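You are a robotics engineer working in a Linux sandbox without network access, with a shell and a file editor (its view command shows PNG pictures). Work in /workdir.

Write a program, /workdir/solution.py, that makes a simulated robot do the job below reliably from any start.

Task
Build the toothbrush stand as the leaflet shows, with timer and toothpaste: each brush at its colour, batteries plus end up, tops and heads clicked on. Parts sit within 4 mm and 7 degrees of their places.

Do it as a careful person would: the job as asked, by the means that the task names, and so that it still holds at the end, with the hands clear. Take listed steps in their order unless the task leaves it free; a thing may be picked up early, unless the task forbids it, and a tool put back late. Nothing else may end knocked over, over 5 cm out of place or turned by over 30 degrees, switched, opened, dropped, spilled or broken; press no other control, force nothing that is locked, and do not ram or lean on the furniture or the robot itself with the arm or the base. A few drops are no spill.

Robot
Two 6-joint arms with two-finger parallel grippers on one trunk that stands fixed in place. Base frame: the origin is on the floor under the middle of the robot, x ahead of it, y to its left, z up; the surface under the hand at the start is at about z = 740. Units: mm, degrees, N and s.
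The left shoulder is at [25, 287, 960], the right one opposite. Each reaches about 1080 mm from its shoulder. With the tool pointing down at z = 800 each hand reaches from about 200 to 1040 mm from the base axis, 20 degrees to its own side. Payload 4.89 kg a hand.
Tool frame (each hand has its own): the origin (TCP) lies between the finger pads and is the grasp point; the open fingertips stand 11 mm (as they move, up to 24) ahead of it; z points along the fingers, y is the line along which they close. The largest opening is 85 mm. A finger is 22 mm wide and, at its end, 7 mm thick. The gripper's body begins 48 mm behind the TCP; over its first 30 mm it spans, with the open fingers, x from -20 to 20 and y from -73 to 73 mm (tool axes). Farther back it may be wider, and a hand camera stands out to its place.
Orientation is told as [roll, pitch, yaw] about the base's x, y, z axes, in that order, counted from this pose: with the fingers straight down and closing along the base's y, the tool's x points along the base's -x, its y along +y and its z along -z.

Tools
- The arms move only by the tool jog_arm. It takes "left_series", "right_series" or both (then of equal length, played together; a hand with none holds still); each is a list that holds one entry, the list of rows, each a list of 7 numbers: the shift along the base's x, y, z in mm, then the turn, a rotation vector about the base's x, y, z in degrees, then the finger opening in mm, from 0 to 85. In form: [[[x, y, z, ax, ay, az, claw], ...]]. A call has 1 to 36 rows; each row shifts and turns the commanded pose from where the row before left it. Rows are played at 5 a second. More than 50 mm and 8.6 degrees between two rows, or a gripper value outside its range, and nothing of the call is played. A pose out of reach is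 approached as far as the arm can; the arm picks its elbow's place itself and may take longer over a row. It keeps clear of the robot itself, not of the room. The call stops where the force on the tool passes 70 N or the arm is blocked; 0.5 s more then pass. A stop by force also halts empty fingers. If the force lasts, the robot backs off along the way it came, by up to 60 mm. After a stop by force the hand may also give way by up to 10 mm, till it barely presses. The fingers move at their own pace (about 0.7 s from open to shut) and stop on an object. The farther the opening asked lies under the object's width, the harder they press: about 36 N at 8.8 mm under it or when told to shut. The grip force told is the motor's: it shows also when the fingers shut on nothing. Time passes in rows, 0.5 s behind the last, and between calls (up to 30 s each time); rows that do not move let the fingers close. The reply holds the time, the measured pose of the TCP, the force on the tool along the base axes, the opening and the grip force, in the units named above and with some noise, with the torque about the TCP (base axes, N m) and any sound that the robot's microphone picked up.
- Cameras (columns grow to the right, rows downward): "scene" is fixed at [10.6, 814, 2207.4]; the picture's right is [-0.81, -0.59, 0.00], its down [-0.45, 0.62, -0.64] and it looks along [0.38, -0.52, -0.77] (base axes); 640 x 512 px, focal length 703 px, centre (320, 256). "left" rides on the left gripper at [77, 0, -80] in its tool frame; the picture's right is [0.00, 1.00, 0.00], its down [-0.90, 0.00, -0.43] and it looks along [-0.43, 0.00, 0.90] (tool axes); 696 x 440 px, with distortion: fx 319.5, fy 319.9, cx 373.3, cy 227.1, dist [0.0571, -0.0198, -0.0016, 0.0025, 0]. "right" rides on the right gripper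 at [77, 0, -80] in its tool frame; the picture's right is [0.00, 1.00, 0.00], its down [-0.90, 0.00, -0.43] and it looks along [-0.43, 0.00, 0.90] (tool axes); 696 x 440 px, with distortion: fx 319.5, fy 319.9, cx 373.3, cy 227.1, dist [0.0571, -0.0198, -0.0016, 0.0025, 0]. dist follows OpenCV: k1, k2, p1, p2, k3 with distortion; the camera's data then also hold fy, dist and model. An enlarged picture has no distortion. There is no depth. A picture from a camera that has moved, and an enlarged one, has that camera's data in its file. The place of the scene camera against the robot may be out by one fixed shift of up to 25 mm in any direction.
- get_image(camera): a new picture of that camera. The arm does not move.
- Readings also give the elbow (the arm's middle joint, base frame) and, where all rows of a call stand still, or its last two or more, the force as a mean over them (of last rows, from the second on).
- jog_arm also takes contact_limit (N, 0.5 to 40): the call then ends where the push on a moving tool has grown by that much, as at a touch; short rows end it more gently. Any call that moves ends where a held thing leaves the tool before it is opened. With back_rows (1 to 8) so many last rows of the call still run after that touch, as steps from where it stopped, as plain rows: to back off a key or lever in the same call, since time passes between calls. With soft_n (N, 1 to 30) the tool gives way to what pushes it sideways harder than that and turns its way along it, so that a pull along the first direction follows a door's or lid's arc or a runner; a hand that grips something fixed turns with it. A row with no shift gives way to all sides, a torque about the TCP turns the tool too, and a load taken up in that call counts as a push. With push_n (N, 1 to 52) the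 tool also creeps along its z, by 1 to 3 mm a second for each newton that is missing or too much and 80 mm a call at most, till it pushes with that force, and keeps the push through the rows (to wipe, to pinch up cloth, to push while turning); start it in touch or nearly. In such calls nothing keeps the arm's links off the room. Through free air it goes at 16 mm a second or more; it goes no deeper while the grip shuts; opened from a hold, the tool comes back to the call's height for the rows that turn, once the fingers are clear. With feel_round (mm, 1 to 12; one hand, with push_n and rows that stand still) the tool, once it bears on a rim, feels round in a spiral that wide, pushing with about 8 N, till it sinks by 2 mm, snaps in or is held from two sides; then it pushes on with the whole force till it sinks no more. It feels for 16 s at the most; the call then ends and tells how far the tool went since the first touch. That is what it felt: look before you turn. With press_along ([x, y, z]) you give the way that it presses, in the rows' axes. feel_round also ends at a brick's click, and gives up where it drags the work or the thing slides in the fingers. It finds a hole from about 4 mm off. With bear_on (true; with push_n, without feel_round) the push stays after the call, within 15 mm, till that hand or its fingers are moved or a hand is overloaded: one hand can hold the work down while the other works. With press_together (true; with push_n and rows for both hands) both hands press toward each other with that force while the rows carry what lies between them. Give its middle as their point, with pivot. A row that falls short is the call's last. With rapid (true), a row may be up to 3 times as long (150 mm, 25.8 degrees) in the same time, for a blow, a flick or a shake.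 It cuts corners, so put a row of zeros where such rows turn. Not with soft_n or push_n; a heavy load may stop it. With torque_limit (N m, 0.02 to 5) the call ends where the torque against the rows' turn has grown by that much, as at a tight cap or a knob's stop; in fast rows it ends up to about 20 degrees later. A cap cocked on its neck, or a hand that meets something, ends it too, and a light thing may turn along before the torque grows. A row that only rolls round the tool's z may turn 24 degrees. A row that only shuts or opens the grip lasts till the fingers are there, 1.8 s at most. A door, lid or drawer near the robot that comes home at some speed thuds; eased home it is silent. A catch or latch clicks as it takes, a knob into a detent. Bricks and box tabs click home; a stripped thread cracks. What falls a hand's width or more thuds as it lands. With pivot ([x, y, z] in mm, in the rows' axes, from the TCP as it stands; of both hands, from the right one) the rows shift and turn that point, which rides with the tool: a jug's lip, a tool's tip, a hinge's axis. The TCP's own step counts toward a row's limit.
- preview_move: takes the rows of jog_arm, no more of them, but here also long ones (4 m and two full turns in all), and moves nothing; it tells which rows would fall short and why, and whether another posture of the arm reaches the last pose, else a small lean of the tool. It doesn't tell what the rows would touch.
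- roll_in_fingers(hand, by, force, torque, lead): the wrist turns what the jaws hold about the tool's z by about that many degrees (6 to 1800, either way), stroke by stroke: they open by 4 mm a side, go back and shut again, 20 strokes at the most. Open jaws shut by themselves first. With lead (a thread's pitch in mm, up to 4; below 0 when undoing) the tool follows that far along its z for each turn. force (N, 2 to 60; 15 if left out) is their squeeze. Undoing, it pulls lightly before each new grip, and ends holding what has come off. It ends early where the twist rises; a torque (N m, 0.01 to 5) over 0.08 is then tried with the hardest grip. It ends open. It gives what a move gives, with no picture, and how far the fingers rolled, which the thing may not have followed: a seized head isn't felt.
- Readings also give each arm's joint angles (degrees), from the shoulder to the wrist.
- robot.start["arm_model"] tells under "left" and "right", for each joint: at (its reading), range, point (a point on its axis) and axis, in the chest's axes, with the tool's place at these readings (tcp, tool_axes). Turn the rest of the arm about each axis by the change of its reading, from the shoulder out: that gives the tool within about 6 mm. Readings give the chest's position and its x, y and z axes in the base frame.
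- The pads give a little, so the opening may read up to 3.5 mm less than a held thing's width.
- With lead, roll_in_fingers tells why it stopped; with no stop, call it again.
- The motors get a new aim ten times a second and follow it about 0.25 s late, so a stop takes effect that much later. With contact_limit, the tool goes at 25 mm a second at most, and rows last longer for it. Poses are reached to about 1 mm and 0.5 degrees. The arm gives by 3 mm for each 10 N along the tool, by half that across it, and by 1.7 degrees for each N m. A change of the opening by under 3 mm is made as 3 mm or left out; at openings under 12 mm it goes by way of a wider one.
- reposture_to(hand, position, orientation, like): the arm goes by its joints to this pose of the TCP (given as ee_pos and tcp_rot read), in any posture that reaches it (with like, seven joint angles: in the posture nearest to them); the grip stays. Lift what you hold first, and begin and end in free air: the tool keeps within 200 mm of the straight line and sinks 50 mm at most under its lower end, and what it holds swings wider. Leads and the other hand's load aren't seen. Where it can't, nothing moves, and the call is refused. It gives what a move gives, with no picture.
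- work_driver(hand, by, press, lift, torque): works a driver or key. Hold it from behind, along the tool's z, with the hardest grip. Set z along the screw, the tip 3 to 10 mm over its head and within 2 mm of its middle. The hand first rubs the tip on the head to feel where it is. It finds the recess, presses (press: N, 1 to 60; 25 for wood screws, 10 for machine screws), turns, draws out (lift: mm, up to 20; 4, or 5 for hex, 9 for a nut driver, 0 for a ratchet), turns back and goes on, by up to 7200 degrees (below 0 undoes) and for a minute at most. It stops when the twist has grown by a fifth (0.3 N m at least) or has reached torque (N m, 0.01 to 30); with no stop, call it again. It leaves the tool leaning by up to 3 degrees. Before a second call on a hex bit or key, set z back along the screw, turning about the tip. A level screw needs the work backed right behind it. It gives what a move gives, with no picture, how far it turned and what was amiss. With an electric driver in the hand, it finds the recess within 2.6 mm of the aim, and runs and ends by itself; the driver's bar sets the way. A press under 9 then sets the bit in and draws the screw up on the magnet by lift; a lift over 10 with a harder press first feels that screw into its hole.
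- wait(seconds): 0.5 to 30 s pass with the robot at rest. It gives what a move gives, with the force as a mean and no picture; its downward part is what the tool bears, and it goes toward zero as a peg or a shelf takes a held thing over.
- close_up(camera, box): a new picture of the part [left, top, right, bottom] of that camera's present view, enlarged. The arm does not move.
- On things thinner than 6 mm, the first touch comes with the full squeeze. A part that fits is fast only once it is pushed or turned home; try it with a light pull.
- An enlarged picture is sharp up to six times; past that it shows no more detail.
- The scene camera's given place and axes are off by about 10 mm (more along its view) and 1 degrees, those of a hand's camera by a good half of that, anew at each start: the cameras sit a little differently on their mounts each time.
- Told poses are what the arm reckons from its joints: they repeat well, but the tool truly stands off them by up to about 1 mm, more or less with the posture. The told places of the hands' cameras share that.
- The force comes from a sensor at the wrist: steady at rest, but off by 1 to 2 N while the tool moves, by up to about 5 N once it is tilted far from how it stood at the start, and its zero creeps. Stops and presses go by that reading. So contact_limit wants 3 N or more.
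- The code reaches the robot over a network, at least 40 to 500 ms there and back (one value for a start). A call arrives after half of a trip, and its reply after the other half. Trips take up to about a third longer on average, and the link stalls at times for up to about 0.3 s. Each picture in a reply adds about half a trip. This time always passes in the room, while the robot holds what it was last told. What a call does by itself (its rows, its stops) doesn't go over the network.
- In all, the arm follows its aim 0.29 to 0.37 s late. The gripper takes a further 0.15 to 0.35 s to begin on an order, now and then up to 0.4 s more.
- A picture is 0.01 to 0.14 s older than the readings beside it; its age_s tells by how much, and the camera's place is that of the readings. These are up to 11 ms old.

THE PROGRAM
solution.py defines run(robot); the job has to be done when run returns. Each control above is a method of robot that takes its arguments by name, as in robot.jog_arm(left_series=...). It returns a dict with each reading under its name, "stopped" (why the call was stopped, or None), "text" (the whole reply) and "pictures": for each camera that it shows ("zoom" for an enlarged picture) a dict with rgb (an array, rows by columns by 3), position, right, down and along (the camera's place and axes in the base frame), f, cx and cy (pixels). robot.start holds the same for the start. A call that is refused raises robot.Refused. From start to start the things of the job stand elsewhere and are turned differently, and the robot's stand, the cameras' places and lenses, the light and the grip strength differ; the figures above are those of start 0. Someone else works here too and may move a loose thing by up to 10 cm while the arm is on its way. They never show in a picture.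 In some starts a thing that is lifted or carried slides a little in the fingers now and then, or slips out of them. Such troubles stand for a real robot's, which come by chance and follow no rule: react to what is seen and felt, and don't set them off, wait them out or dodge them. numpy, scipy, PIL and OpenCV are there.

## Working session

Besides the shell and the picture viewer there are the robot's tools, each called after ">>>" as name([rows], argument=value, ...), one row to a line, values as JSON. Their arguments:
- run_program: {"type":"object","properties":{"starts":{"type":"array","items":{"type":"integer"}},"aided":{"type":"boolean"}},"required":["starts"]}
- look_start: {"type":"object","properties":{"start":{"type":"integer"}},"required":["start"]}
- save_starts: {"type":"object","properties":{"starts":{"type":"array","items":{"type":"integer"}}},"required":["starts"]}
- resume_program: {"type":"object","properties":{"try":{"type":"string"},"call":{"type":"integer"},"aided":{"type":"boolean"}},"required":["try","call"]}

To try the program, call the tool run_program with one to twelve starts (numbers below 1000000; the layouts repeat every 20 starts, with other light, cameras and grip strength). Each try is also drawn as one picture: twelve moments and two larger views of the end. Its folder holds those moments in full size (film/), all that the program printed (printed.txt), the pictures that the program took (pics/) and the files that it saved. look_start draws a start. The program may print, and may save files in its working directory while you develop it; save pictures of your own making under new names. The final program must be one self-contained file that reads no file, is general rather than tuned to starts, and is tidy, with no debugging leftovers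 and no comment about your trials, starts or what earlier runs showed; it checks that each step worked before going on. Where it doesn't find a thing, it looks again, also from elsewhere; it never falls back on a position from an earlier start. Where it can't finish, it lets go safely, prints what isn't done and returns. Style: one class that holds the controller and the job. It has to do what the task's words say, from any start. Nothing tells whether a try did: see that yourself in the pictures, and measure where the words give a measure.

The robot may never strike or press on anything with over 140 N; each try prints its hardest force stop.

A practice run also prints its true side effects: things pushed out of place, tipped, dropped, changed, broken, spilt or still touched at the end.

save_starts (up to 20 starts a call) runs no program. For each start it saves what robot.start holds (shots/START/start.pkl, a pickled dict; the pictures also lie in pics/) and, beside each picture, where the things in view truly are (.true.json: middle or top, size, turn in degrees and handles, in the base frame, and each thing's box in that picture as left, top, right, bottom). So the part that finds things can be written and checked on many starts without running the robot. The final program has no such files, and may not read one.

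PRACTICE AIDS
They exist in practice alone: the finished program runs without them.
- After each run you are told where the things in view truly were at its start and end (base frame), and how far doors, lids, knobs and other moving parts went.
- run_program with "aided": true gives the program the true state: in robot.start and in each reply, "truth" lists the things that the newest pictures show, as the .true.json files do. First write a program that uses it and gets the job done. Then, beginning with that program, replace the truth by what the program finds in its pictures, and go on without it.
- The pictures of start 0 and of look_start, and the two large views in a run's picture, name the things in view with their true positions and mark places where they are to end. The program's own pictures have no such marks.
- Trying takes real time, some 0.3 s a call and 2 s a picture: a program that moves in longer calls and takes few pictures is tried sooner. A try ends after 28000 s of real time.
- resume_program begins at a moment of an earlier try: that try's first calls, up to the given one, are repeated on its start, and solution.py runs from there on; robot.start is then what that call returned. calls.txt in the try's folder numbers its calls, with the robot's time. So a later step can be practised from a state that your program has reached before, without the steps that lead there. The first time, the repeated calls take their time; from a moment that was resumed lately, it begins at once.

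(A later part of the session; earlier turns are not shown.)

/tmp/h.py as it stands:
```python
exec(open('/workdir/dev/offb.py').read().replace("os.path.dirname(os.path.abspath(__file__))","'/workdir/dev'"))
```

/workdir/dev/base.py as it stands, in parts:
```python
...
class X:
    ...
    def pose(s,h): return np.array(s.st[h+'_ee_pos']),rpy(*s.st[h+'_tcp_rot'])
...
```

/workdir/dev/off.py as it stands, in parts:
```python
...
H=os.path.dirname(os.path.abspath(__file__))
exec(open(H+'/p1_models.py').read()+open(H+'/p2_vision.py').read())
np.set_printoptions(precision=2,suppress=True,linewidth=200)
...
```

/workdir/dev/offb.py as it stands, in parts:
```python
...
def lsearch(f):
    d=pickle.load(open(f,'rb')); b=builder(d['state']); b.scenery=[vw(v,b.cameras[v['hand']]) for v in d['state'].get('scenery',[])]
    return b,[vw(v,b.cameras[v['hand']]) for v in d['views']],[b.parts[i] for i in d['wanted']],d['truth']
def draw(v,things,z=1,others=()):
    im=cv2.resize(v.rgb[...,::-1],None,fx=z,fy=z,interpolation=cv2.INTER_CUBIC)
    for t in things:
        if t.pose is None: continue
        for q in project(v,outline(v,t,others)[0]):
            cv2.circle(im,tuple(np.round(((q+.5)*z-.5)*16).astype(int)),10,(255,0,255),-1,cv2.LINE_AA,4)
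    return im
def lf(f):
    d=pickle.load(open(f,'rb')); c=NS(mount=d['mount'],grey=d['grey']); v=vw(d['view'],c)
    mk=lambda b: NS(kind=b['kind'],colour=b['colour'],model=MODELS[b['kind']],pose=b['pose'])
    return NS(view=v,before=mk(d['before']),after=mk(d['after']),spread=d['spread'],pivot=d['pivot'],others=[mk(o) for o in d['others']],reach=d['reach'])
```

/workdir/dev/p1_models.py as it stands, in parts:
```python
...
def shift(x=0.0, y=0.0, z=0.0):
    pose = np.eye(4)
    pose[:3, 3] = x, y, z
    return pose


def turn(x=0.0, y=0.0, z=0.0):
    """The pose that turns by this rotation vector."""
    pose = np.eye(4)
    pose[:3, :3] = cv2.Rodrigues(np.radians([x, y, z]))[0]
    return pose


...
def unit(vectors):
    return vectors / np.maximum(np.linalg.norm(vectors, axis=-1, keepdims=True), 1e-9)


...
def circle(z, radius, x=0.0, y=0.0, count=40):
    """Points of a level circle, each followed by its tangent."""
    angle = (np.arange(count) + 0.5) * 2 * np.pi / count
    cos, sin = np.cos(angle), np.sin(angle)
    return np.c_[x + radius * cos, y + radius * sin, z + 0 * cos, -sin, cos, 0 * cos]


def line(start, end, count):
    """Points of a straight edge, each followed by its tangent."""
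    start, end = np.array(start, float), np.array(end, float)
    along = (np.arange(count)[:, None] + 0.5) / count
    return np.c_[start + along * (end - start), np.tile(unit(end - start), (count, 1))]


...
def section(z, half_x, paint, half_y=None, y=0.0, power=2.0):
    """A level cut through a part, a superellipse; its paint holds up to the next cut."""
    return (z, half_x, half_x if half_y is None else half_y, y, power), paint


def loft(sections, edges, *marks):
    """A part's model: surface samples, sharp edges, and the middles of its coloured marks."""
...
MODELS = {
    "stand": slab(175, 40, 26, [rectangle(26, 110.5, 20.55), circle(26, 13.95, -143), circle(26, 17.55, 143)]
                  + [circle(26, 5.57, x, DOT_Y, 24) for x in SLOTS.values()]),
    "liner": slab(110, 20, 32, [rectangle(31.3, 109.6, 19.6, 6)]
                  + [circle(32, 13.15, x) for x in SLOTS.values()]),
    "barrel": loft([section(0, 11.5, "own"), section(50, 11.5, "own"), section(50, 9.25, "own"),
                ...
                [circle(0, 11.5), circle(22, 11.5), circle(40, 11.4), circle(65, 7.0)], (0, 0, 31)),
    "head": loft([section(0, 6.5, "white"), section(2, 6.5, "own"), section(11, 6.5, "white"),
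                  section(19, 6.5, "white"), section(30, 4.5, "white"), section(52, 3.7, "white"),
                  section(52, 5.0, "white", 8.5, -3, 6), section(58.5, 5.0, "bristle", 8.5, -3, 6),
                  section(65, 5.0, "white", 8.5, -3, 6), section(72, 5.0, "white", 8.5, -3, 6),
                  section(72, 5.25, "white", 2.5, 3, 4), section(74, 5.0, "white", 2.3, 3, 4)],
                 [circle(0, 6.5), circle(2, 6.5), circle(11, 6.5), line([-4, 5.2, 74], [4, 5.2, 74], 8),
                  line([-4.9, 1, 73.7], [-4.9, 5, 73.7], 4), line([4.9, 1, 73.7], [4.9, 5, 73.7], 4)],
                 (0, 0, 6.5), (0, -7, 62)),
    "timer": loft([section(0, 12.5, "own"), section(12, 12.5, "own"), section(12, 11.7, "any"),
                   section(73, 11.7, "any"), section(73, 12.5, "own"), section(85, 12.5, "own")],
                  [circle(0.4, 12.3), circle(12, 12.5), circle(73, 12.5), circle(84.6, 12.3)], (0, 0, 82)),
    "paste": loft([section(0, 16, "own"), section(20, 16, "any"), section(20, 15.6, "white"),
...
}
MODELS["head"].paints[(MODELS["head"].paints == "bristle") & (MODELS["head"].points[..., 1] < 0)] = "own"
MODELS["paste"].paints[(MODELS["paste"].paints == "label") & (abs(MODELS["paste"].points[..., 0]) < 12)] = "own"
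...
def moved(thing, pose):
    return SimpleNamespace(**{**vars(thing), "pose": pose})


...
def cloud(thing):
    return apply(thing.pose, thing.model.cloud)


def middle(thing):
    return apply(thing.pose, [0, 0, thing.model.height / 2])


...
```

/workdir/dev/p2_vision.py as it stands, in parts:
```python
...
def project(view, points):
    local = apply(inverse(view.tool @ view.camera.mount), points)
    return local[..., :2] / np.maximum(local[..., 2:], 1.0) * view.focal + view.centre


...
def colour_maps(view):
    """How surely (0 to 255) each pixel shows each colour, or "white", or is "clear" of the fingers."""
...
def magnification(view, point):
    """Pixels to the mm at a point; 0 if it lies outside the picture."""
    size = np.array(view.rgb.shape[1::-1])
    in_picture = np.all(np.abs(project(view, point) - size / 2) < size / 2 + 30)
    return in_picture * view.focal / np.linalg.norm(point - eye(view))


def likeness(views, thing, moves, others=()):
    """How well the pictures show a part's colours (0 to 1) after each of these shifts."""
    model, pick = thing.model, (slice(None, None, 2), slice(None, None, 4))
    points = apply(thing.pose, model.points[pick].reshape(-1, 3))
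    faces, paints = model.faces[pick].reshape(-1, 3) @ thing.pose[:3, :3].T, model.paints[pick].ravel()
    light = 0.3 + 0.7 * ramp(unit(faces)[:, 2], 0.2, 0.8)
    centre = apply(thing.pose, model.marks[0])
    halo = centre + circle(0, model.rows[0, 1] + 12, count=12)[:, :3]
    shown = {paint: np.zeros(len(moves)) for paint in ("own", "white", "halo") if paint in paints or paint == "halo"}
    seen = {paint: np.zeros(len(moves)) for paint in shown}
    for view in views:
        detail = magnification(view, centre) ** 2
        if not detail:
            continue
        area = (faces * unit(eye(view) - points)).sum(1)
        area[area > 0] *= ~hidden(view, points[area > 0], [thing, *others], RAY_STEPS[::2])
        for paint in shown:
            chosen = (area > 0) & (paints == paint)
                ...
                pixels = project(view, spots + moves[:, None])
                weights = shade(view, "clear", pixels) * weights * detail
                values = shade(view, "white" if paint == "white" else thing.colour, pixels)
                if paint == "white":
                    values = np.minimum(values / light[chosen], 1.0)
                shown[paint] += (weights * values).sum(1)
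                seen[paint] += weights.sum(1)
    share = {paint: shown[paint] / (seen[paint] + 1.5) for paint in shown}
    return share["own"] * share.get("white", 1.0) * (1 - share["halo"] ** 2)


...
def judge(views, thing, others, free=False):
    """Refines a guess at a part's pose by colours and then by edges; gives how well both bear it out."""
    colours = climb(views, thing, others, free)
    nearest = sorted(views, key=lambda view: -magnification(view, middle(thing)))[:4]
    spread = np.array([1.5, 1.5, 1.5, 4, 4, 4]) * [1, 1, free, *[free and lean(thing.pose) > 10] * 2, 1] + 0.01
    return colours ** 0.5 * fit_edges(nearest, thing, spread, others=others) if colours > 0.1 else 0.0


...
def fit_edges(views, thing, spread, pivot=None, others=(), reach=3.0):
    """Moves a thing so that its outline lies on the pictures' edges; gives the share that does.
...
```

>>> run_program(starts=[104,0,19,3,8,11], aided=true)

```text
start 104: the program ran to its end; ended at 190 s after 88 calls; force stops 0; side effects: none; picture: runs/027_start104/film.png
truly, at the start (base frame, mm): stone stand middle [497.0, -89.0, 753.0], turned -86.0 degrees; white liner middle [393.0, -140.0, 756.0], turned 92.0 degrees; red brush barrel middle [623.0, 387.0, 769.0], turned 53.0 degrees; brush battery middle [514.0, 298.0, 765.0], turned -164.0 degrees; yellow brush barrel middle [756.0, 159.0, 769.0], turned 149.0 degrees; brush battery middle [400.0, 252.0, 765.0], turned -70.0 degrees; green brush barrel middle [323.0, -58.0, 769.0], turned -166.0 degrees; brush battery middle [609.0, -13.0, 765.0], turned -67.0 degrees; blue brush barrel middle [702.0, 200.0, 769.0], turned 77.0 degrees; brush battery middle [653.0, 1.0, 765.0], turned -106.0 degrees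; sand timer middle [533.0, 246.0, 782.0], turned 108.0 degrees; mint toothpaste middle [361.0, -361.0, 800.0], turned 49.0 degrees; red motor top middle [505.0, -419.0, 751.0], turned -133.0 degrees; red brush head middle [660.0, -481.0, 789.0], turned -58.0 degrees; yellow motor top middle [568.0, -564.0, 751.0], turned 21.0 degrees; yellow brush head middle [637.0, -444.0, 789.0], turned -58.0 degrees
truly, at the end (base frame, mm): stone stand middle [497.0, -89.0, 753.0], turned -86.0 degrees; white liner middle [393.0, -140.0, 756.0], turned 92.0 degrees; red brush barrel middle [623.0, 387.0, 769.0], turned 53.0 degrees; brush battery middle [514.0, 298.0, 765.0], turned -164.0 degrees; yellow brush barrel middle [756.0, 159.0, 769.0], turned 149.0 degrees; brush battery middle [400.0, 252.0, 765.0], turned -70.0 degrees; green brush barrel middle [323.0, -58.0, 769.0], turned -166.0 degrees; brush battery middle [609.0, -13.0, 765.0], turned -67.0 degrees; blue brush barrel middle [702.0, 200.0, 769.0], turned 77.0 degrees; brush battery middle [653.0, 1.0, 765.0], turned -106.0 degrees; sand timer middle [533.0, 246.0, 782.0], turned 108.0 degrees; mint toothpaste middle [361.0, -361.0, 800.0], turned 49.0 degrees; red motor top middle [505.0, -419.0, 751.0], turned -133.0 degrees; red brush head middle [660.0, -481.0, 789.0], turned -58.0 degrees; yellow motor top middle [568.0, -564.0, 751.0], turned 21.0 degrees; yellow brush head middle [637.0, -444.0, 789.0], turned -58.0 degrees

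start 0: the program ran to its end; ended at 154 s after 70 calls; force stops 0; side effects: none; picture: runs/027_start0/film.png
truly, at the start (base frame, mm): stone stand middle [695.0, -113.0, 753.0], turned 62.0 degrees; white liner middle [525.0, -223.0, 756.0], turned -92.0 degrees; red brush barrel middle [810.0, 176.0, 769.0], turned 23.0 degrees; brush battery middle [562.0, 144.0, 765.0], turned -78.0 degrees; yellow brush barrel middle [486.0, -49.0, 769.0], turned 40.0 degrees; brush battery middle [540.0, 74.0, 765.0], turned -106.0 degrees; green brush barrel middle [635.0, 174.0, 769.0], turned -92.0 degrees; brush battery middle [677.0, 164.0, 765.0], turned -66.0 degrees; blue brush barrel middle [890.0, 264.0, 769.0], turned -35.0 degrees; brush battery middle [620.0, 253.0, 765.0], turned -13.0 degrees; sand timer middle [584.0, 206.0, 782.0], turned -143.0 degrees; mint toothpaste middle [525.0, -445.0, 800.0], turned 151.0 degrees; red motor top middle [593.0, -391.0, 751.0], turned 89.0 degrees; red brush head middle [810.0, -526.0, 789.0], turned -71.0 degrees; yellow motor top middle [664.0, -637.0, 751.0], turned -134.0 degrees; yellow brush head middle [796.0, -484.0, 789.0], turned -71.0 degrees
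truly, at the end (base frame, mm): stone stand middle [695.0, -113.0, 753.0], turned 62.0 degrees; white liner middle [525.0, -223.0, 756.0], turned -92.0 degrees; red brush barrel middle [810.0, 176.0, 769.0], turned 23.0 degrees; brush battery middle [562.0, 144.0, 765.0], turned -78.0 degrees; yellow brush barrel middle [486.0, -49.0, 769.0], turned 40.0 degrees; brush battery middle [540.0, 74.0, 765.0], turned -106.0 degrees; green brush barrel middle [635.0, 174.0, 769.0], turned -92.0 degrees; brush battery middle [677.0, 164.0, 765.0], turned -66.0 degrees; blue brush barrel middle [890.0, 264.0, 769.0], turned -35.0 degrees; brush battery middle [620.0, 253.0, 765.0], turned -13.0 degrees; sand timer middle [584.0, 206.0, 782.0], turned -143.0 degrees; mint toothpaste middle [525.0, -445.0, 800.0], turned 151.0 degrees; red motor top middle [593.0, -391.0, 751.0], turned 89.0 degrees; red brush head middle [810.0, -526.0, 789.0], turned -71.0 degrees; yellow motor top middle [664.0, -637.0, 751.0], turned -134.0 degrees; yellow brush head middle [796.0, -484.0, 789.0], turned -71.0 degrees

start 19: the program ran to its end; ended at 164 s after 76 calls; force stops 0; side effects: none; picture: runs/027_start19/film.png
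truly, at the start (base frame, mm): stone stand middle [680.0, -149.0, 753.0], turned 93.0 degrees; white liner middle [505.0, -210.0, 756.0], turned 102.0 degrees; red brush barrel middle [502.0, -61.0, 769.0], turned 149.0 degrees; brush battery middle [699.0, 342.0, 765.0], turned -96.0 degrees; yellow brush barrel middle [579.0, 137.0, 769.0], turned 155.0 degrees; brush battery middle [585.0, 221.0, 765.0], turned -146.0 degrees; green brush barrel middle [816.0, -146.0, 769.0], turned -84.0 degrees; brush battery middle [759.0, 103.0, 765.0], turned -113.0 degrees; blue brush barrel middle [779.0, -99.0, 769.0], turned -163.0 degrees; brush battery middle [581.0, 75.0, 765.0], turned -81.0 degrees; sand timer middle [519.0, 19.0, 782.0], turned -78.0 degrees; mint toothpaste middle [434.0, -421.0, 800.0], turned 3.0 degrees; red motor top middle [604.0, -479.0, 751.0], turned -159.0 degrees; red brush head middle [750.0, -555.0, 789.0], turned -103.0 degrees; yellow motor top middle [514.0, -561.0, 751.0], turned 11.0 degrees; yellow brush head middle [761.0, -512.0, 789.0], turned -103.0 degrees
truly, at the end (base frame, mm): stone stand middle [680.0, -149.0, 753.0], turned 93.0 degrees; white liner middle [505.0, -210.0, 756.0], turned 102.0 degrees; red brush barrel middle [502.0, -61.0, 769.0], turned 149.0 degrees; brush battery middle [699.0, 342.0, 765.0], turned -96.0 degrees; yellow brush barrel middle [579.0, 137.0, 769.0], turned 155.0 degrees; brush battery middle [585.0, 221.0, 765.0], turned -146.0 degrees; green brush barrel middle [816.0, -146.0, 769.0], turned -84.0 degrees; brush battery middle [759.0, 103.0, 765.0], turned -113.0 degrees; blue brush barrel middle [779.0, -99.0, 769.0], turned -163.0 degrees; brush battery middle [581.0, 75.0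, 765.0], turned -81.0 degrees; sand timer middle [519.0, 19.0, 782.0], turned -78.0 degrees; mint toothpaste middle [434.0, -421.0, 800.0], turned 3.0 degrees; red motor top middle [604.0, -479.0, 751.0], turned -159.0 degrees; red brush head middle [750.0, -555.0, 789.0], turned -103.0 degrees; yellow motor top middle [514.0, -561.0, 751.0], turned 11.0 degrees; yellow brush head middle [761.0, -512.0, 789.0], turned -103.0 degrees

start 3: the program ran to its end; ended at 210 s after 88 calls; force stops 0; side effects: none; picture: runs/027_start3/film.png
truly, at the start (base frame, mm): stone stand middle [573.0, -5.0, 753.0], turned -45.0 degrees; white liner middle [363.0, -76.0, 756.0], turned -93.0 degrees; red brush barrel middle [372.0, 273.0, 769.0], turned 22.0 degrees; brush battery middle [624.0, 520.0, 765.0], turned -13.0 degrees; yellow brush barrel middle [537.0, 218.0, 769.0], turned -8.0 degrees; brush battery middle [584.0, 176.0, 765.0], turned -87.0 degrees; green brush barrel middle [338.0, 177.0, 769.0], turned -12.0 degrees; brush battery middle [597.0, 481.0, 765.0], turned -49.0 degrees; blue brush barrel middle [323.0, 370.0, 769.0], turned 120.0 degrees; brush battery middle [445.0, 281.0, 765.0], turned 14.0 degrees; sand timer middle [397.0, 201.0, 782.0], turned 92.0 degrees; mint toothpaste middle [323.0, -314.0, 800.0], turned -31.0 degrees; red motor top middle [580.0, -348.0, 751.0], turned 23.0 degrees; red brush head middle [690.0, -381.0, 789.0], turned -83.0 degrees; yellow motor top middle [530.0, -510.0, 751.0], turned -95.0 degrees; yellow brush head middle [685.0, -337.0, 789.0], turned -83.0 degrees
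truly, at the end (base frame, mm): stone stand middle [573.0, -5.0, 753.0], turned -45.0 degrees; white liner middle [363.0, -76.0, 756.0], turned -93.0 degrees; red brush barrel middle [372.0, 273.0, 769.0], turned 22.0 degrees; brush battery middle [624.0, 520.0, 765.0], turned -13.0 degrees; yellow brush barrel middle [537.0, 218.0, 769.0], turned -8.0 degrees; brush battery middle [584.0, 176.0, 765.0], turned -87.0 degrees; green brush barrel middle [338.0, 177.0, 769.0], turned -12.0 degrees; brush battery middle [597.0, 481.0, 765.0], turned -49.0 degrees; blue brush barrel middle [323.0, 370.0, 769.0], turned 120.0 degrees; brush battery middle [445.0, 281.0, 765.0], turned 14.0 degrees; sand timer middle [397.0, 201.0, 782.0], turned 92.0 degrees; mint toothpaste middle [323.0, -314.0, 800.0], turned -31.0 degrees; red motor top middle [580.0, -348.0, 751.0], turned 23.0 degrees; red brush head middle [690.0, -381.0, 789.0], turned -83.0 degrees; yellow motor top middle [530.0, -510.0, 751.0], turned -95.0 degrees; yellow brush head middle [685.0, -337.0, 789.0], turned -83.0 degrees

start 8: the program ran to its end; ended at 195 s after 88 calls; force stops 0; side effects: none; picture: runs/027_start8/film.png
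truly, at the start (base frame, mm): stone stand middle [537.0, 38.0, 753.0], turned -85.0 degrees; white liner middle [419.0, -182.0, 756.0], turned 92.0 degrees; red brush barrel middle [488.0, 253.0, 769.0], turned 170.0 degrees; brush battery middle [692.0, 362.0, 765.0], turned 166.0 degrees; yellow brush barrel middle [579.0, 484.0, 769.0], turned 122.0 degrees; brush battery middle [533.0, 391.0, 765.0], turned -143.0 degrees; green brush barrel middle [417.0, 172.0, 769.0], turned 106.0 degrees; brush battery middle [449.0, 391.0, 765.0], turned -159.0 degrees; blue brush barrel middle [663.0, 202.0, 769.0], turned -25.0 degrees; brush battery middle [656.0, -36.0, 765.0], turned 57.0 degrees; sand timer middle [401.0, 111.0, 782.0], turned -84.0 degrees; mint toothpaste middle [362.0, -233.0, 800.0], turned -81.0 degrees; red motor top middle [538.0, -315.0, 751.0], turned 170.0 degrees; red brush head middle [621.0, -345.0, 789.0], turned -91.0 degrees; yellow motor top middle [522.0, -457.0, 751.0], turned -41.0 degrees; yellow brush head middle [622.0, -301.0, 789.0], turned -91.0 degrees
truly, at the end (base frame, mm): stone stand middle [537.0, 38.0, 753.0], turned -85.0 degrees; white liner middle [419.0, -182.0, 756.0], turned 92.0 degrees; red brush barrel middle [488.0, 253.0, 769.0], turned 170.0 degrees; brush battery middle [692.0, 362.0, 765.0], turned 166.0 degrees; yellow brush barrel middle [579.0, 484.0, 769.0], turned 122.0 degrees; brush battery middle [533.0, 391.0, 765.0], turned -143.0 degrees; green brush barrel middle [417.0, 172.0, 769.0], turned 106.0 degrees; brush battery middle [449.0, 391.0, 765.0], turned -159.0 degrees; blue brush barrel middle [663.0, 202.0, 769.0], turned -25.0 degrees; brush battery middle [656.0, -36.0, 765.0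], turned 57.0 degrees; sand timer middle [401.0, 111.0, 782.0], turned -84.0 degrees; mint toothpaste middle [362.0, -233.0, 800.0], turned -81.0 degrees; red motor top middle [538.0, -315.0, 751.0], turned 170.0 degrees; red brush head middle [621.0, -345.0, 789.0], turned -91.0 degrees; yellow motor top middle [522.0, -457.0, 751.0], turned -41.0 degrees; yellow brush head middle [622.0, -301.0, 789.0], turned -91.0 degrees

start 11: the program ran to its end; ended at 170 s after 82 calls; force stops 0; side effects: none; picture: runs/027_start11/film.png
truly, at the start (base frame, mm): stone stand middle [632.0, -98.0, 753.0], turned -92.0 degrees; white liner middle [748.0, 45.0, 756.0], turned 92.0 degrees; red brush barrel middle [886.0, 401.0, 769.0], turned 97.0 degrees; brush battery middle [604.0, 167.0, 765.0], turned -134.0 degrees; yellow brush barrel middle [525.0, 17.0, 769.0], turned 95.0 degrees; brush battery middle [825.0, 51.0, 765.0], turned 161.0 degrees; green brush barrel middle [518.0, 263.0, 769.0], turned 25.0 degrees; brush battery middle [642.0, 311.0, 765.0], turned 155.0 degrees; blue brush barrel middle [513.0, 448.0, 769.0], turned -107.0 degrees; brush battery middle [831.0, 0.0, 765.0], turned -81.0 degrees; sand timer middle [518.0, 178.0, 782.0], turned -141.0 degrees; mint toothpaste middle [536.0, -243.0, 800.0], turned -121.0 degrees; red motor top middle [504.0, -379.0, 751.0], turned -167.0 degrees; red brush head middle [754.0, -473.0, 789.0], turned -95.0 degrees; yellow motor top middle [660.0, -495.0, 751.0], turned -108.0 degrees; yellow brush head middle [758.0, -430.0, 789.0], turned -95.0 degrees
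truly, at the end (base frame, mm): stone stand middle [632.0, -98.0, 753.0], turned -92.0 degrees; white liner middle [748.0, 45.0, 756.0], turned 92.0 degrees; red brush barrel middle [886.0, 401.0, 769.0], turned 97.0 degrees; brush battery middle [604.0, 167.0, 765.0], turned -134.0 degrees; yellow brush barrel middle [525.0, 17.0, 769.0], turned 95.0 degrees; brush battery middle [825.0, 51.0, 765.0], turned 161.0 degrees; green brush barrel middle [518.0, 263.0, 769.0], turned 25.0 degrees; brush battery middle [642.0, 311.0, 765.0], turned 155.0 degrees; blue brush barrel middle [513.0, 448.0, 769.0], turned -107.0 degrees; brush battery middle [831.0, 0.0, 765.0], turned -81.0 degrees; sand timer middle [518.0, 178.0, 782.0], turned -141.0 degrees; mint toothpaste middle [536.0, -243.0, 800.0], turned -121.0 degrees; red motor top middle [504.0, -379.0, 751.0], turned -167.0 degrees; red brush head middle [754.0, -473.0, 789.0], turned -95.0 degrees; yellow motor top middle [660.0, -495.0, 751.0], turned -108.0 degrees; yellow brush head middle [758.0, -430.0, 789.0], turned -95.0 degrees
```

```bash
cd /workdir; grep -h found runs/027_*/printed.txt | sed -e 's/.*top blu [^;]*;//' | cut -c1-150; cat > /tmp/t4.py <<'E'
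exec(open('/tmp/h.py').read())
d=sys.argv[1]
fs=sorted(glob.glob(d+'/search_*.pkl'),key=lambda f:int(f.split('_')[-1][:-4]))
b,views,wanted,truth=lsearch(fs[0])
def true_heads(truth):
    r=[t for t in truth if t['name']=='red brush head'][0]; y=[t for t in truth if t['name']=='yellow brush head'][0]
    R=turn(z=r['yaw']); out=[]
    for k in range(4):
        c=np.array(r['centre'],float)+44*k*unit(np.array(y['centre'],float)-r['centre'])@np.diag([1,1,0])
        c=np.array(r['centre'],float)+44*k*R[:3,0]*np.sign(R[:3,0]@(np.array(y['centre'])-r['centre']))
        out.append(shift(c[0],c[1],752)@R@shift(0,2.5,0))
    return out
T=true_heads(truth); heads=[moved(p,t) for p,t in zip(b.parts[13:17],T)]
ims=[]
def crop(v):
    px=project(v,np.vstack([cloud(h) for h in heads])); lo=np.maximum(px.min(0)-10,0).astype(int); hi=np.minimum(px.max(0)+10,[696,440]).astype(int)
    if (hi-lo).min()<20: return
    im=v.rgb[lo[1]:hi[1],lo[0]:hi[0],::-1]; z=min(460/im.shape[1],330/im.shape[0]); im=cv2.resize(im,None,fx=z,fy=z,interpolation=cv2.INTER_CUBIC)
    m=colour_maps(v); mm=np.dstack([m['blue'],np.maximum(m['green'],m['yellow']),np.maximum(m['red'],m['yellow'])]); mm=np.maximum(mm,(m['white']//3)[...,None])[lo[1]:hi[1],lo[0]:hi[0]]
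    mm=cv2.resize(mm,None,fx=z,fy=z,interpolation=cv2.INTER_NEAREST)
    o=np.zeros((660,460,3),np.uint8); o[:im.shape[0],:im.shape[1]]=im; o[330:330+mm.shape[0],:mm.shape[1]]=mm; ims.append(o)
for v in views[8:]: crop(v)
b2,v2,_,_=lsearch(fs[1])
for v in v2: crop(v)
cv2.imwrite('/tmp/m.png',np.hstack(ims[:4]))
for vs in (views,v2):
  print(len(vs),[ '%.2f %.2f'%(likeness(vs,h,np.zeros((1,3)),[o for o in heads if o is not h])[0], judge(vs,moved(h,h.pose),[o for o in heads if o is not h])) for h in heads])
E
python /tmp/t4.py runs/027_start104
```

```text
 head red 813,-526; head yel 798,-484; head gre 784,-442; head blu 770,-400; time ora 583,206; past tea 524,-445
  found head red 812,-525; head yel 798,-483; head gre NONE; head blu NONE
  found head red 812,-525; head yel 798,-483; head gre 784,-441; head blu NONE
 head red 663,-480; head yel 639,-443; head gre 616,-405; head blu 593,-368; time ora 533,246; past tea 361,-362
  found head red 662,-480; head yel 616,-405; head gre 616,-405; head blu NONE
  found head red 662,-480; head yel 616,-405; head gre NONE; head blu NONE
 head red 757,-474; head yel 761,-430; head gre 765,-386; head blu 769,-342; time ora 518,178; past tea 536,-243
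  found head red 757,-474; head yel 761,-430; head gre 765,-386; head blu 769,-342
  found head red 756,-473; head yel 760,-430; head gre 765,-386; head blu 769,-342
 head red 751,-555; head yel 761,-512; head gre 772,-470; head blu 782,-427; time ora 518,19; past tea 433,-421
  found head red 752,-555; head yel 772,-469; head gre 772,-470; head blu NONE
  found head red NONE; head yel NONE; head gre NONE; head blu 782,-427
 head red 693,-380; head yel 687,-337; head gre 682,-293; head blu 676,-249; time ora 397,201; past tea 323,-314
  found head red 693,-380; head yel 687,-337; head gre 681,-293; head blu 676,-249
  found head red 693,-380; head yel 687,-336; head gre 681,-293; head blu 676,-249
 head red 624,-346; head yel 625,-302; head gre 626,-258; head blu 627,-214; time ora 401,110; past tea 362,-233
  found head red 623,-346; head yel 624,-302; head gre 625,-258; head blu 627,-214
  found head red 623,-345; head yel 625,-258; head gre NONE; head blu NONE
10 ['0.47 0.45', '0.46 0.51', '0.41 0.46', '0.41 0.45']
3 ['0.07 0.27', '0.02 0.00', '0.02 0.00', '0.01 0.00']
```

View /tmp/m.png

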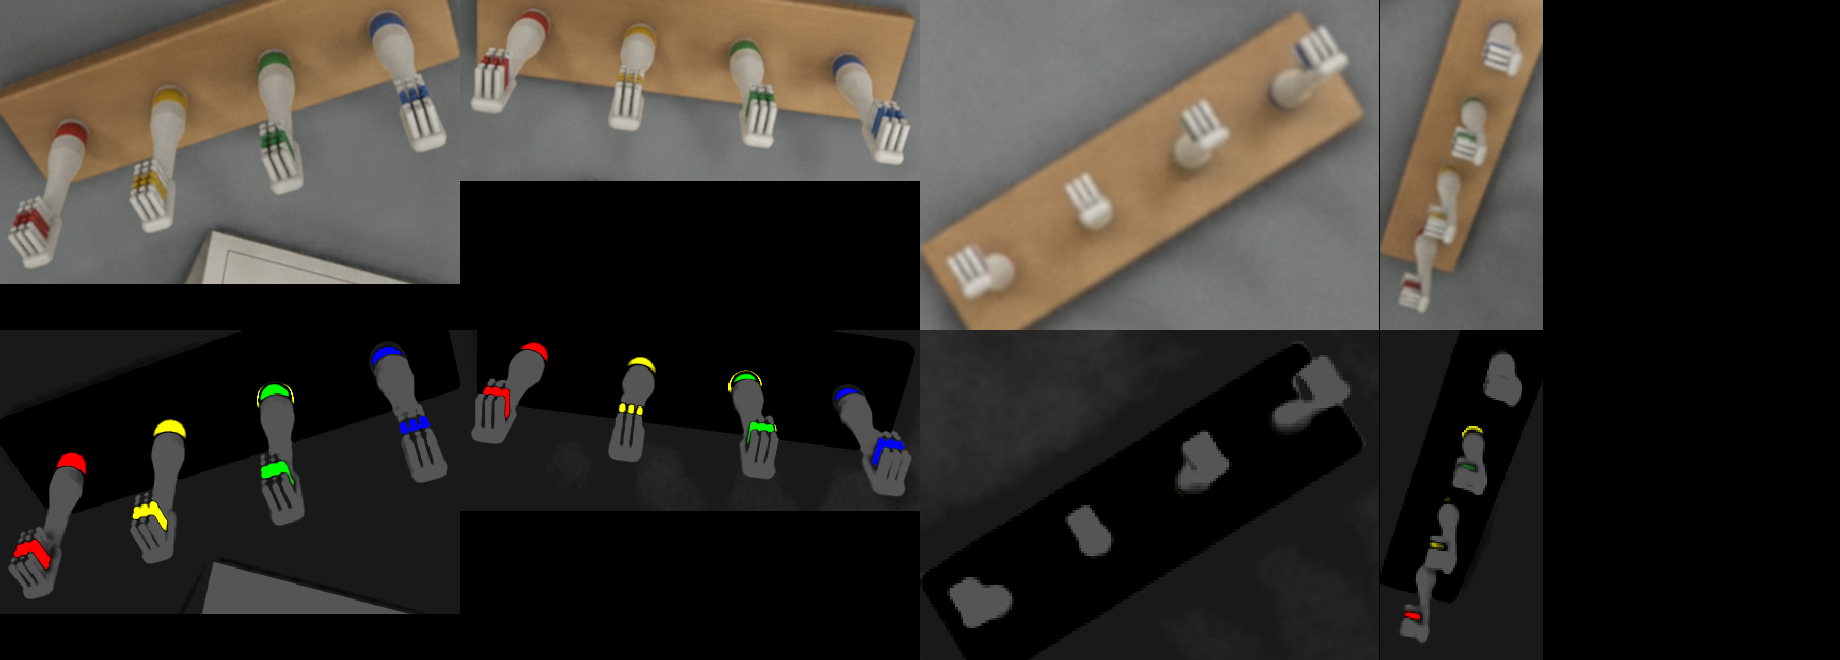

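```bash
cd /workdir; cat > /tmp/t5.py <<'E'
exec(open('/tmp/h.py').read())
def true_heads(truth):
    r=[t for t in truth if t['name']=='red brush head'][0]; y=[t for t in truth if t['name']=='yellow brush head'][0]
    R=turn(z=r['yaw']); out=[]
    for k in range(4):
        c=np.array(r['centre'],float)+44*k*R[:3,0]*np.sign(R[:3,0]@(np.array(y['centre'])-r['centre']))
        out.append(shift(c[0],c[1],752)@R@shift(0,2.5,0))
    return out
for d in sorted(glob.glob('/workdir/runs/027*'))[:3]+['/workdir/runs/021_start2']:
    fs=sorted(glob.glob(d+'/search_*.pkl'),key=lambda f:int(f.split('_')[-1][:-4]))
    b,views,wanted,truth=lsearch(fs[0])
    T=true_heads(truth); heads=[moved(p,t) for p,t in zip(b.parts[13:17],T)]
    print(d,len(views))
    for h in heads[:3]:
        others=[o for o in heads if o is not h]
        nearest = sorted(views, key=lambda view: -magnification(view, middle(h)))[:4]
        L=[];S=[];S2=[]
        for spin in range(0,360,30):
            t=moved(h,h.pose@turn(z=spin)); L.append(likeness(views,t,np.zeros((1,3)),others)[0])
            S.append(fit_edges(nearest,moved(t,t.pose),[1.5,1.5,.01,.01,.01,4],others=others))
            S2.append(fit_edges(nearest[:2],moved(t,t.pose),[1.5,1.5,.01,.01,.01,4],others=others))
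        print('  L',np.array(L)); print('  S',np.array(S)); print('  2',np.array(S2))
E
python /tmp/t5.py
```

```text
/workdir/runs/027_start0 10
  L [0.51 0.57 0.43 0.38 0.46 0.5  0.43 0.38 0.36 0.38 0.38 0.41]
  S [0.57 0.45 0.49 0.57 0.48 0.53 0.51 0.48 0.49 0.57 0.44 0.52]
  2 [0.66 0.61 0.61 0.64 0.66 0.69 0.65 0.66 0.68 0.62 0.62 0.65]
  L [0.57 0.56 0.42 0.39 0.44 0.51 0.48 0.42 0.38 0.4  0.38 0.43]
  S [0.61 0.58 0.59 0.61 0.61 0.64 0.61 0.62 0.57 0.58 0.54 0.61]
  2 [0.68 0.65 0.66 0.69 0.68 0.74 0.72 0.68 0.66 0.65 0.62 0.68]
  L [0.43 0.36 0.23 0.27 0.25 0.28 0.3  0.27 0.25 0.22 0.26 0.35]
  S [0.63 0.53 0.51 0.55 0.57 0.64 0.61 0.56 0.57 0.54 0.55 0.56]
  2 [0.72 0.65 0.65 0.66 0.68 0.68 0.71 0.69 0.67 0.65 0.63 0.64]
/workdir/runs/027_start104 10
  L [0.47 0.58 0.4  0.36 0.43 0.46 0.39 0.36 0.33 0.36 0.35 0.41]
  S [0.56 0.51 0.49 0.52 0.54 0.54 0.52 0.51 0.51 0.54 0.47 0.58]
  2 [0.66 0.6  0.6  0.63 0.64 0.67 0.65 0.64 0.64 0.62 0.59 0.67]
  L [0.46 0.46 0.33 0.28 0.32 0.37 0.35 0.3  0.28 0.3  0.29 0.34]
  S [0.65 0.61 0.64 0.65 0.59 0.66 0.68 0.58 0.59 0.61 0.52 0.57]
  2 [0.67 0.64 0.63 0.65 0.63 0.71 0.7  0.63 0.64 0.62 0.57 0.63]
  L [0.41 0.34 0.21 0.2  0.22 0.25 0.26 0.24 0.21 0.19 0.21 0.3 ]
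  S [0.66 0.59 0.59 0.6  0.59 0.63 0.63 0.62 0.59 0.57 0.57 0.59]
  2 [0.69 0.62 0.6  0.62 0.65 0.67 0.7  0.7  0.64 0.62 0.61 0.64]
/workdir/runs/027_start11 10
  L [0.31 0.43 0.31 0.24 0.28 0.31 0.28 0.25 0.23 0.26 0.25 0.25]
  S [0.66 0.63 0.62 0.65 0.66 0.67 0.7  0.65 0.63 0.63 0.62 0.65]
  2 [0.63 0.59 0.57 0.59 0.63 0.67 0.63 0.65 0.59 0.61 0.59 0.66]
  L [0.34 0.39 0.29 0.25 0.29 0.33 0.34 0.3  0.27 0.29 0.25 0.29]
  S [0.69 0.68 0.66 0.71 0.68 0.7  0.73 0.69 0.67 0.68 0.63 0.65]
  2 [0.61 0.61 0.6  0.63 0.61 0.68 0.74 0.63 0.61 0.66 0.62 0.61]
  L [0.17 0.21 0.14 0.19 0.16 0.17 0.2  0.19 0.17 0.15 0.21 0.21]
  S [0.64 0.61 0.61 0.64 0.64 0.63 0.68 0.68 0.63 0.64 0.61 0.6 ]
  2 [0.55 0.56 0.56 0.57 0.58 0.58 0.64 0.62 0.58 0.6  0.53 0.57]
/workdir/runs/021_start2 10
  L [0.3  0.4  0.25 0.19 0.22 0.25 0.22 0.19 0.18 0.23 0.17 0.21]
  S [0.7  0.65 0.67 0.69 0.69 0.72 0.7  0.69 0.69 0.65 0.64 0.7 ]
  2 [0.68 0.66 0.65 0.68 0.69 0.75 0.72 0.68 0.69 0.67 0.66 0.68]
  L [0.51 0.45 0.3  0.29 0.34 0.4  0.39 0.34 0.31 0.32 0.26 0.36]
  S [0.66 0.61 0.64 0.65 0.63 0.68 0.68 0.65 0.63 0.61 0.62 0.67]
  2 [0.68 0.65 0.63 0.69 0.65 0.72 0.73 0.67 0.67 0.67 0.65 0.69]
  L [0.42 0.3  0.18 0.2  0.21 0.23 0.25 0.25 0.22 0.2  0.17 0.24]
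  S [0.62 0.62 0.6  0.63 0.63 0.61 0.68 0.65 0.62 0.63 0.58 0.6 ]
  2 [0.62 0.62 0.6  0.62 0.62 0.6  0.66 0.68 0.61 0.64 0.6  0.6 ]
```

```bash
cd /workdir; cat > /tmp/t6.py <<'E'
exec(open('/tmp/h.py').read())
ims=[]
for f in ['runs/021_start2/f060_measure_both_top_red','runs/021_start2/f061_is_in_place_head_red']+[x[:-4] for x in sorted(glob.glob('runs/021_start2/f*is_in_place_head*.pkl'))[1:3]]+[x[:-4] for x in sorted(glob.glob('runs/021_start2/f*confirm_head*.pkl'))[:2]]:
    if not os.path.exists(f+'.pkl'): print('no',f); continue
    d=lf(f+'.pkl'); v=d.view
    t=d.after if d.after.kind=='head' else d.others[0]
    px=project(v,cloud(t)); lo=np.maximum(px.min(0)-15,0).astype(int); hi=np.minimum(px.max(0)+15,[696,440]).astype(int)
    z=min(8,int(700/(hi-lo).max()))
    a=cv2.resize(v.rgb[...,::-1],None,fx=z,fy=z,interpolation=cv2.INTER_CUBIC)[lo[1]*z:hi[1]*z,lo[0]*z:hi[0]*z]
    im=draw(v,[t],z)[lo[1]*z:hi[1]*z,lo[0]*z:hi[0]*z]
    o=np.zeros((720,im.shape[1],3),np.uint8); o[:im.shape[0]]=im[:720]; ims.append(o)
cv2.imwrite('/tmp/m.png',np.hstack(ims))
E
python /tmp/t6.py; ls runs/021_start2 | grep head | grep pkl
```

```text
f058_confirm_head_red.pkl
f059_measure_grip_head_red.pkl
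f061_is_in_place_head_red.pkl
f062_confirm_head_yellow.pkl
f063_measure_grip_head_yellow.pkl
f065_is_in_place_head_yellow.pkl
f066_confirm_head_green.pkl
f067_measure_grip_head_green.pkl
f069_is_in_place_head_green.pkl
f070_confirm_head_blue.pkl
f071_measure_grip_head_blue.pkl
f073_is_in_place_head_blue.pkl
```

View /tmp/m.png

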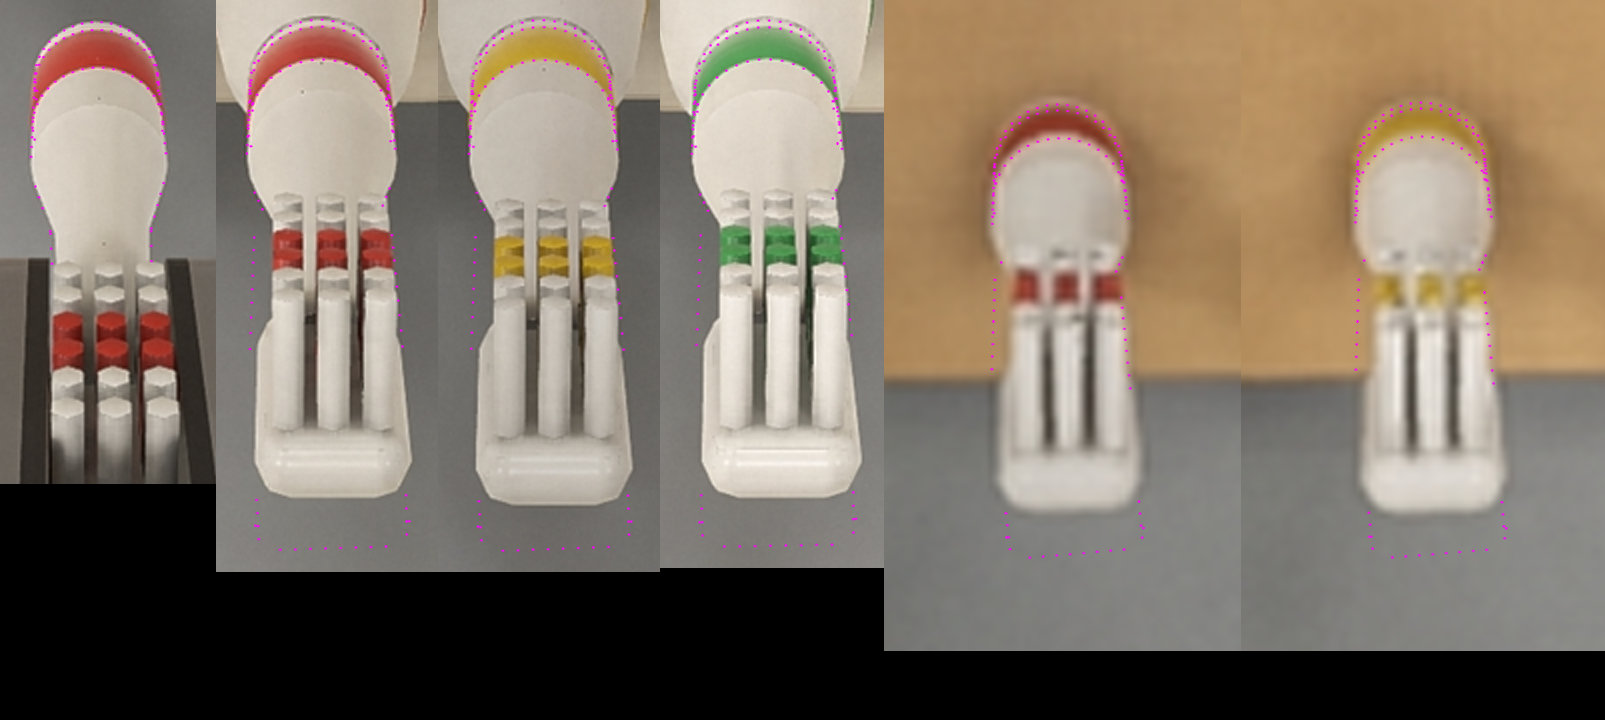

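```bash
cd /workdir/dev; python - <<'E'
s=open('p1_models.py').read()
def rep(a,b):
    global s
    assert s.count(a)==1,a
    s=s.replace(a,b)
i=s.index('    "head": loft('); j=s.index('    "timer": loft(')
s=s[:i]+'''    "head": loft([section(0, 6.5, "white"), section(2, 6.5, "own"), section(11, 6.5, "white"),
                  section(19, 6.5, "white"), section(30, 4.5, "white"), section(52, 3.7, "white")]
                 + [section(z, 4.2, paint, 7, -4.5, 6)
                    for z, paint in [(52, "white"), (58.5, "any"), (65, "white"), (71.3, "white")]]
                 + [section(71.3, 5.25, "white", 2.5, 0, 4), section(74, 4.9, "white", 2.1, 0, 4)],
                 [circle(0, 6.5), circle(2, 6.5), circle(11, 6.5), line([-3.5, 2.2, 73.6], [3.5, 2.2, 73.6], 10)]
                 + [line([x, -11, 70], [x, -3, 70], 8) for x in (-4.2, 4.2)]
                 + [line([x, 0, 60], [x, 0, 72], 6) for x in (-5.25, 5.25)]
                 + [line([-4, -11.5, z], [4, -11.5, z], 6) for z in (58.5, 65)],
                 (0, 0, 6.5), (0, -9, 62)),
'''+s[j:]
rep('''MODELS["head"].paints[(MODELS["head"].paints == "bristle") & (MODELS["head"].points[..., 1] < 0)] = "own"''',
'''MODELS["head"].paints[(MODELS["head"].paints == "any") & (MODELS["head"].points[..., 1] < -3)] = "tuft"''')
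open('p1_models.py','w').write(s)
s=open('p2_vision.py').read()
rep('''    shown = {paint: np.zeros(len(moves)) for paint in ("own", "white", "halo") if paint in paints or paint == "halo"}
''','''    shown = {paint: np.zeros(len(moves)) for paint in {"own", "tuft", "white"} & set(paints) | {"halo"}}
''')
rep('''    return share["own"] * share.get("white", 1.0) * (1 - share["halo"] ** 2)
''','''    if "tuft" in share:
        share["own"] = 0.5 * share["own"] + 0.5 * share["tuft"] + 0.1 * share["own"] * 1.5 / (seen["tuft"] + 1.5)
    return share["own"] * share.get("white", 1.0) * (1 - share["halo"] ** 2)
''')
open('p2_vision.py','w').write(s)
E
cd ..; python /tmp/t5.py; python /tmp/t6.py
```

```text
/workdir/runs/027_start0 10
  L [0.59 0.56 0.36 0.27 0.27 0.28 0.27 0.27 0.27 0.34 0.29 0.38]
  S [0.53 0.55 0.47 0.49 0.46 0.57 0.49 0.48 0.44 0.45 0.49 0.56]
  2 [0.7  0.62 0.62 0.64 0.61 0.66 0.61 0.64 0.6  0.6  0.6  0.67]
  L [0.63 0.51 0.31 0.28 0.28 0.29 0.28 0.29 0.28 0.33 0.3  0.41]
  S [0.62 0.58 0.56 0.56 0.56 0.61 0.57 0.56 0.53 0.52 0.56 0.6 ]
  2 [0.75 0.63 0.63 0.62 0.61 0.64 0.69 0.61 0.62 0.58 0.6  0.68]
  L [0.5  0.36 0.17 0.17 0.17 0.17 0.17 0.17 0.17 0.19 0.17 0.33]
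  S [0.62 0.57 0.53 0.55 0.55 0.59 0.59 0.58 0.52 0.51 0.58 0.6 ]
  2 [0.76 0.65 0.63 0.63 0.64 0.67 0.68 0.63 0.6  0.63 0.64 0.67]
/workdir/runs/027_start104 10
  L [0.57 0.55 0.34 0.25 0.26 0.26 0.25 0.25 0.25 0.31 0.27 0.38]
  S [0.59 0.51 0.49 0.48 0.53 0.53 0.49 0.48 0.47 0.42 0.5  0.55]
  2 [0.67 0.6  0.59 0.6  0.59 0.63 0.64 0.6  0.57 0.55 0.6  0.67]
  L [0.5  0.42 0.21 0.21 0.21 0.21 0.21 0.21 0.21 0.24 0.22 0.31]
  S [0.7  0.63 0.57 0.54 0.55 0.61 0.64 0.56 0.52 0.5  0.51 0.59]
  2 [0.72 0.6  0.61 0.59 0.62 0.62 0.69 0.58 0.58 0.58 0.58 0.64]
  L [0.48 0.35 0.15 0.15 0.15 0.15 0.15 0.15 0.15 0.15 0.15 0.26]
  S [0.71 0.64 0.6  0.55 0.56 0.56 0.59 0.56 0.54 0.57 0.56 0.58]
  2 [0.72 0.59 0.61 0.61 0.6  0.62 0.64 0.59 0.59 0.59 0.6  0.59]
/workdir/runs/027_start11 10
  L [0.29 0.4  0.23 0.17 0.17 0.18 0.17 0.17 0.17 0.18 0.18 0.24]
  S [0.69 0.66 0.62 0.62 0.62 0.65 0.66 0.67 0.59 0.6  0.61 0.68]
  2 [0.65 0.59 0.6  0.58 0.58 0.63 0.61 0.63 0.57 0.53 0.58 0.6 ]
  L [0.31 0.38 0.21 0.19 0.2  0.2  0.2  0.2  0.2  0.19 0.18 0.28]
  S [0.73 0.67 0.65 0.63 0.63 0.67 0.69 0.65 0.62 0.62 0.64 0.66]
  2 [0.77 0.58 0.62 0.57 0.63 0.65 0.69 0.62 0.62 0.61 0.63 0.62]
  L [0.2  0.22 0.11 0.11 0.11 0.11 0.12 0.11 0.11 0.11 0.11 0.2 ]
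  S [0.7  0.63 0.61 0.58 0.59 0.6  0.65 0.63 0.57 0.59 0.61 0.62]
  2 [0.71 0.58 0.58 0.53 0.57 0.57 0.61 0.58 0.53 0.54 0.58 0.57]
/workdir/runs/021_start2 10
  L [0.31 0.39 0.14 0.13 0.14 0.14 0.14 0.13 0.13 0.13 0.14 0.2 ]
  S [0.74 0.68 0.64 0.65 0.64 0.68 0.69 0.67 0.62 0.6  0.65 0.69]
  2 [0.75 0.68 0.64 0.64 0.66 0.67 0.68 0.64 0.65 0.61 0.64 0.68]
  L [0.53 0.41 0.22 0.23 0.24 0.24 0.23 0.23 0.23 0.22 0.21 0.32]
  S [0.75 0.66 0.59 0.58 0.6  0.67 0.68 0.63 0.59 0.56 0.63 0.67]
  2 [0.82 0.67 0.66 0.61 0.65 0.65 0.7  0.61 0.64 0.62 0.62 0.66]
  L [0.5  0.32 0.14 0.15 0.15 0.15 0.15 0.15 0.15 0.15 0.14 0.15]
  S [0.73 0.64 0.58 0.56 0.61 0.61 0.65 0.63 0.56 0.57 0.6  0.65]
  2 [0.74 0.61 0.59 0.54 0.61 0.59 0.68 0.6  0.56 0.57 0.59 0.6 ]
```

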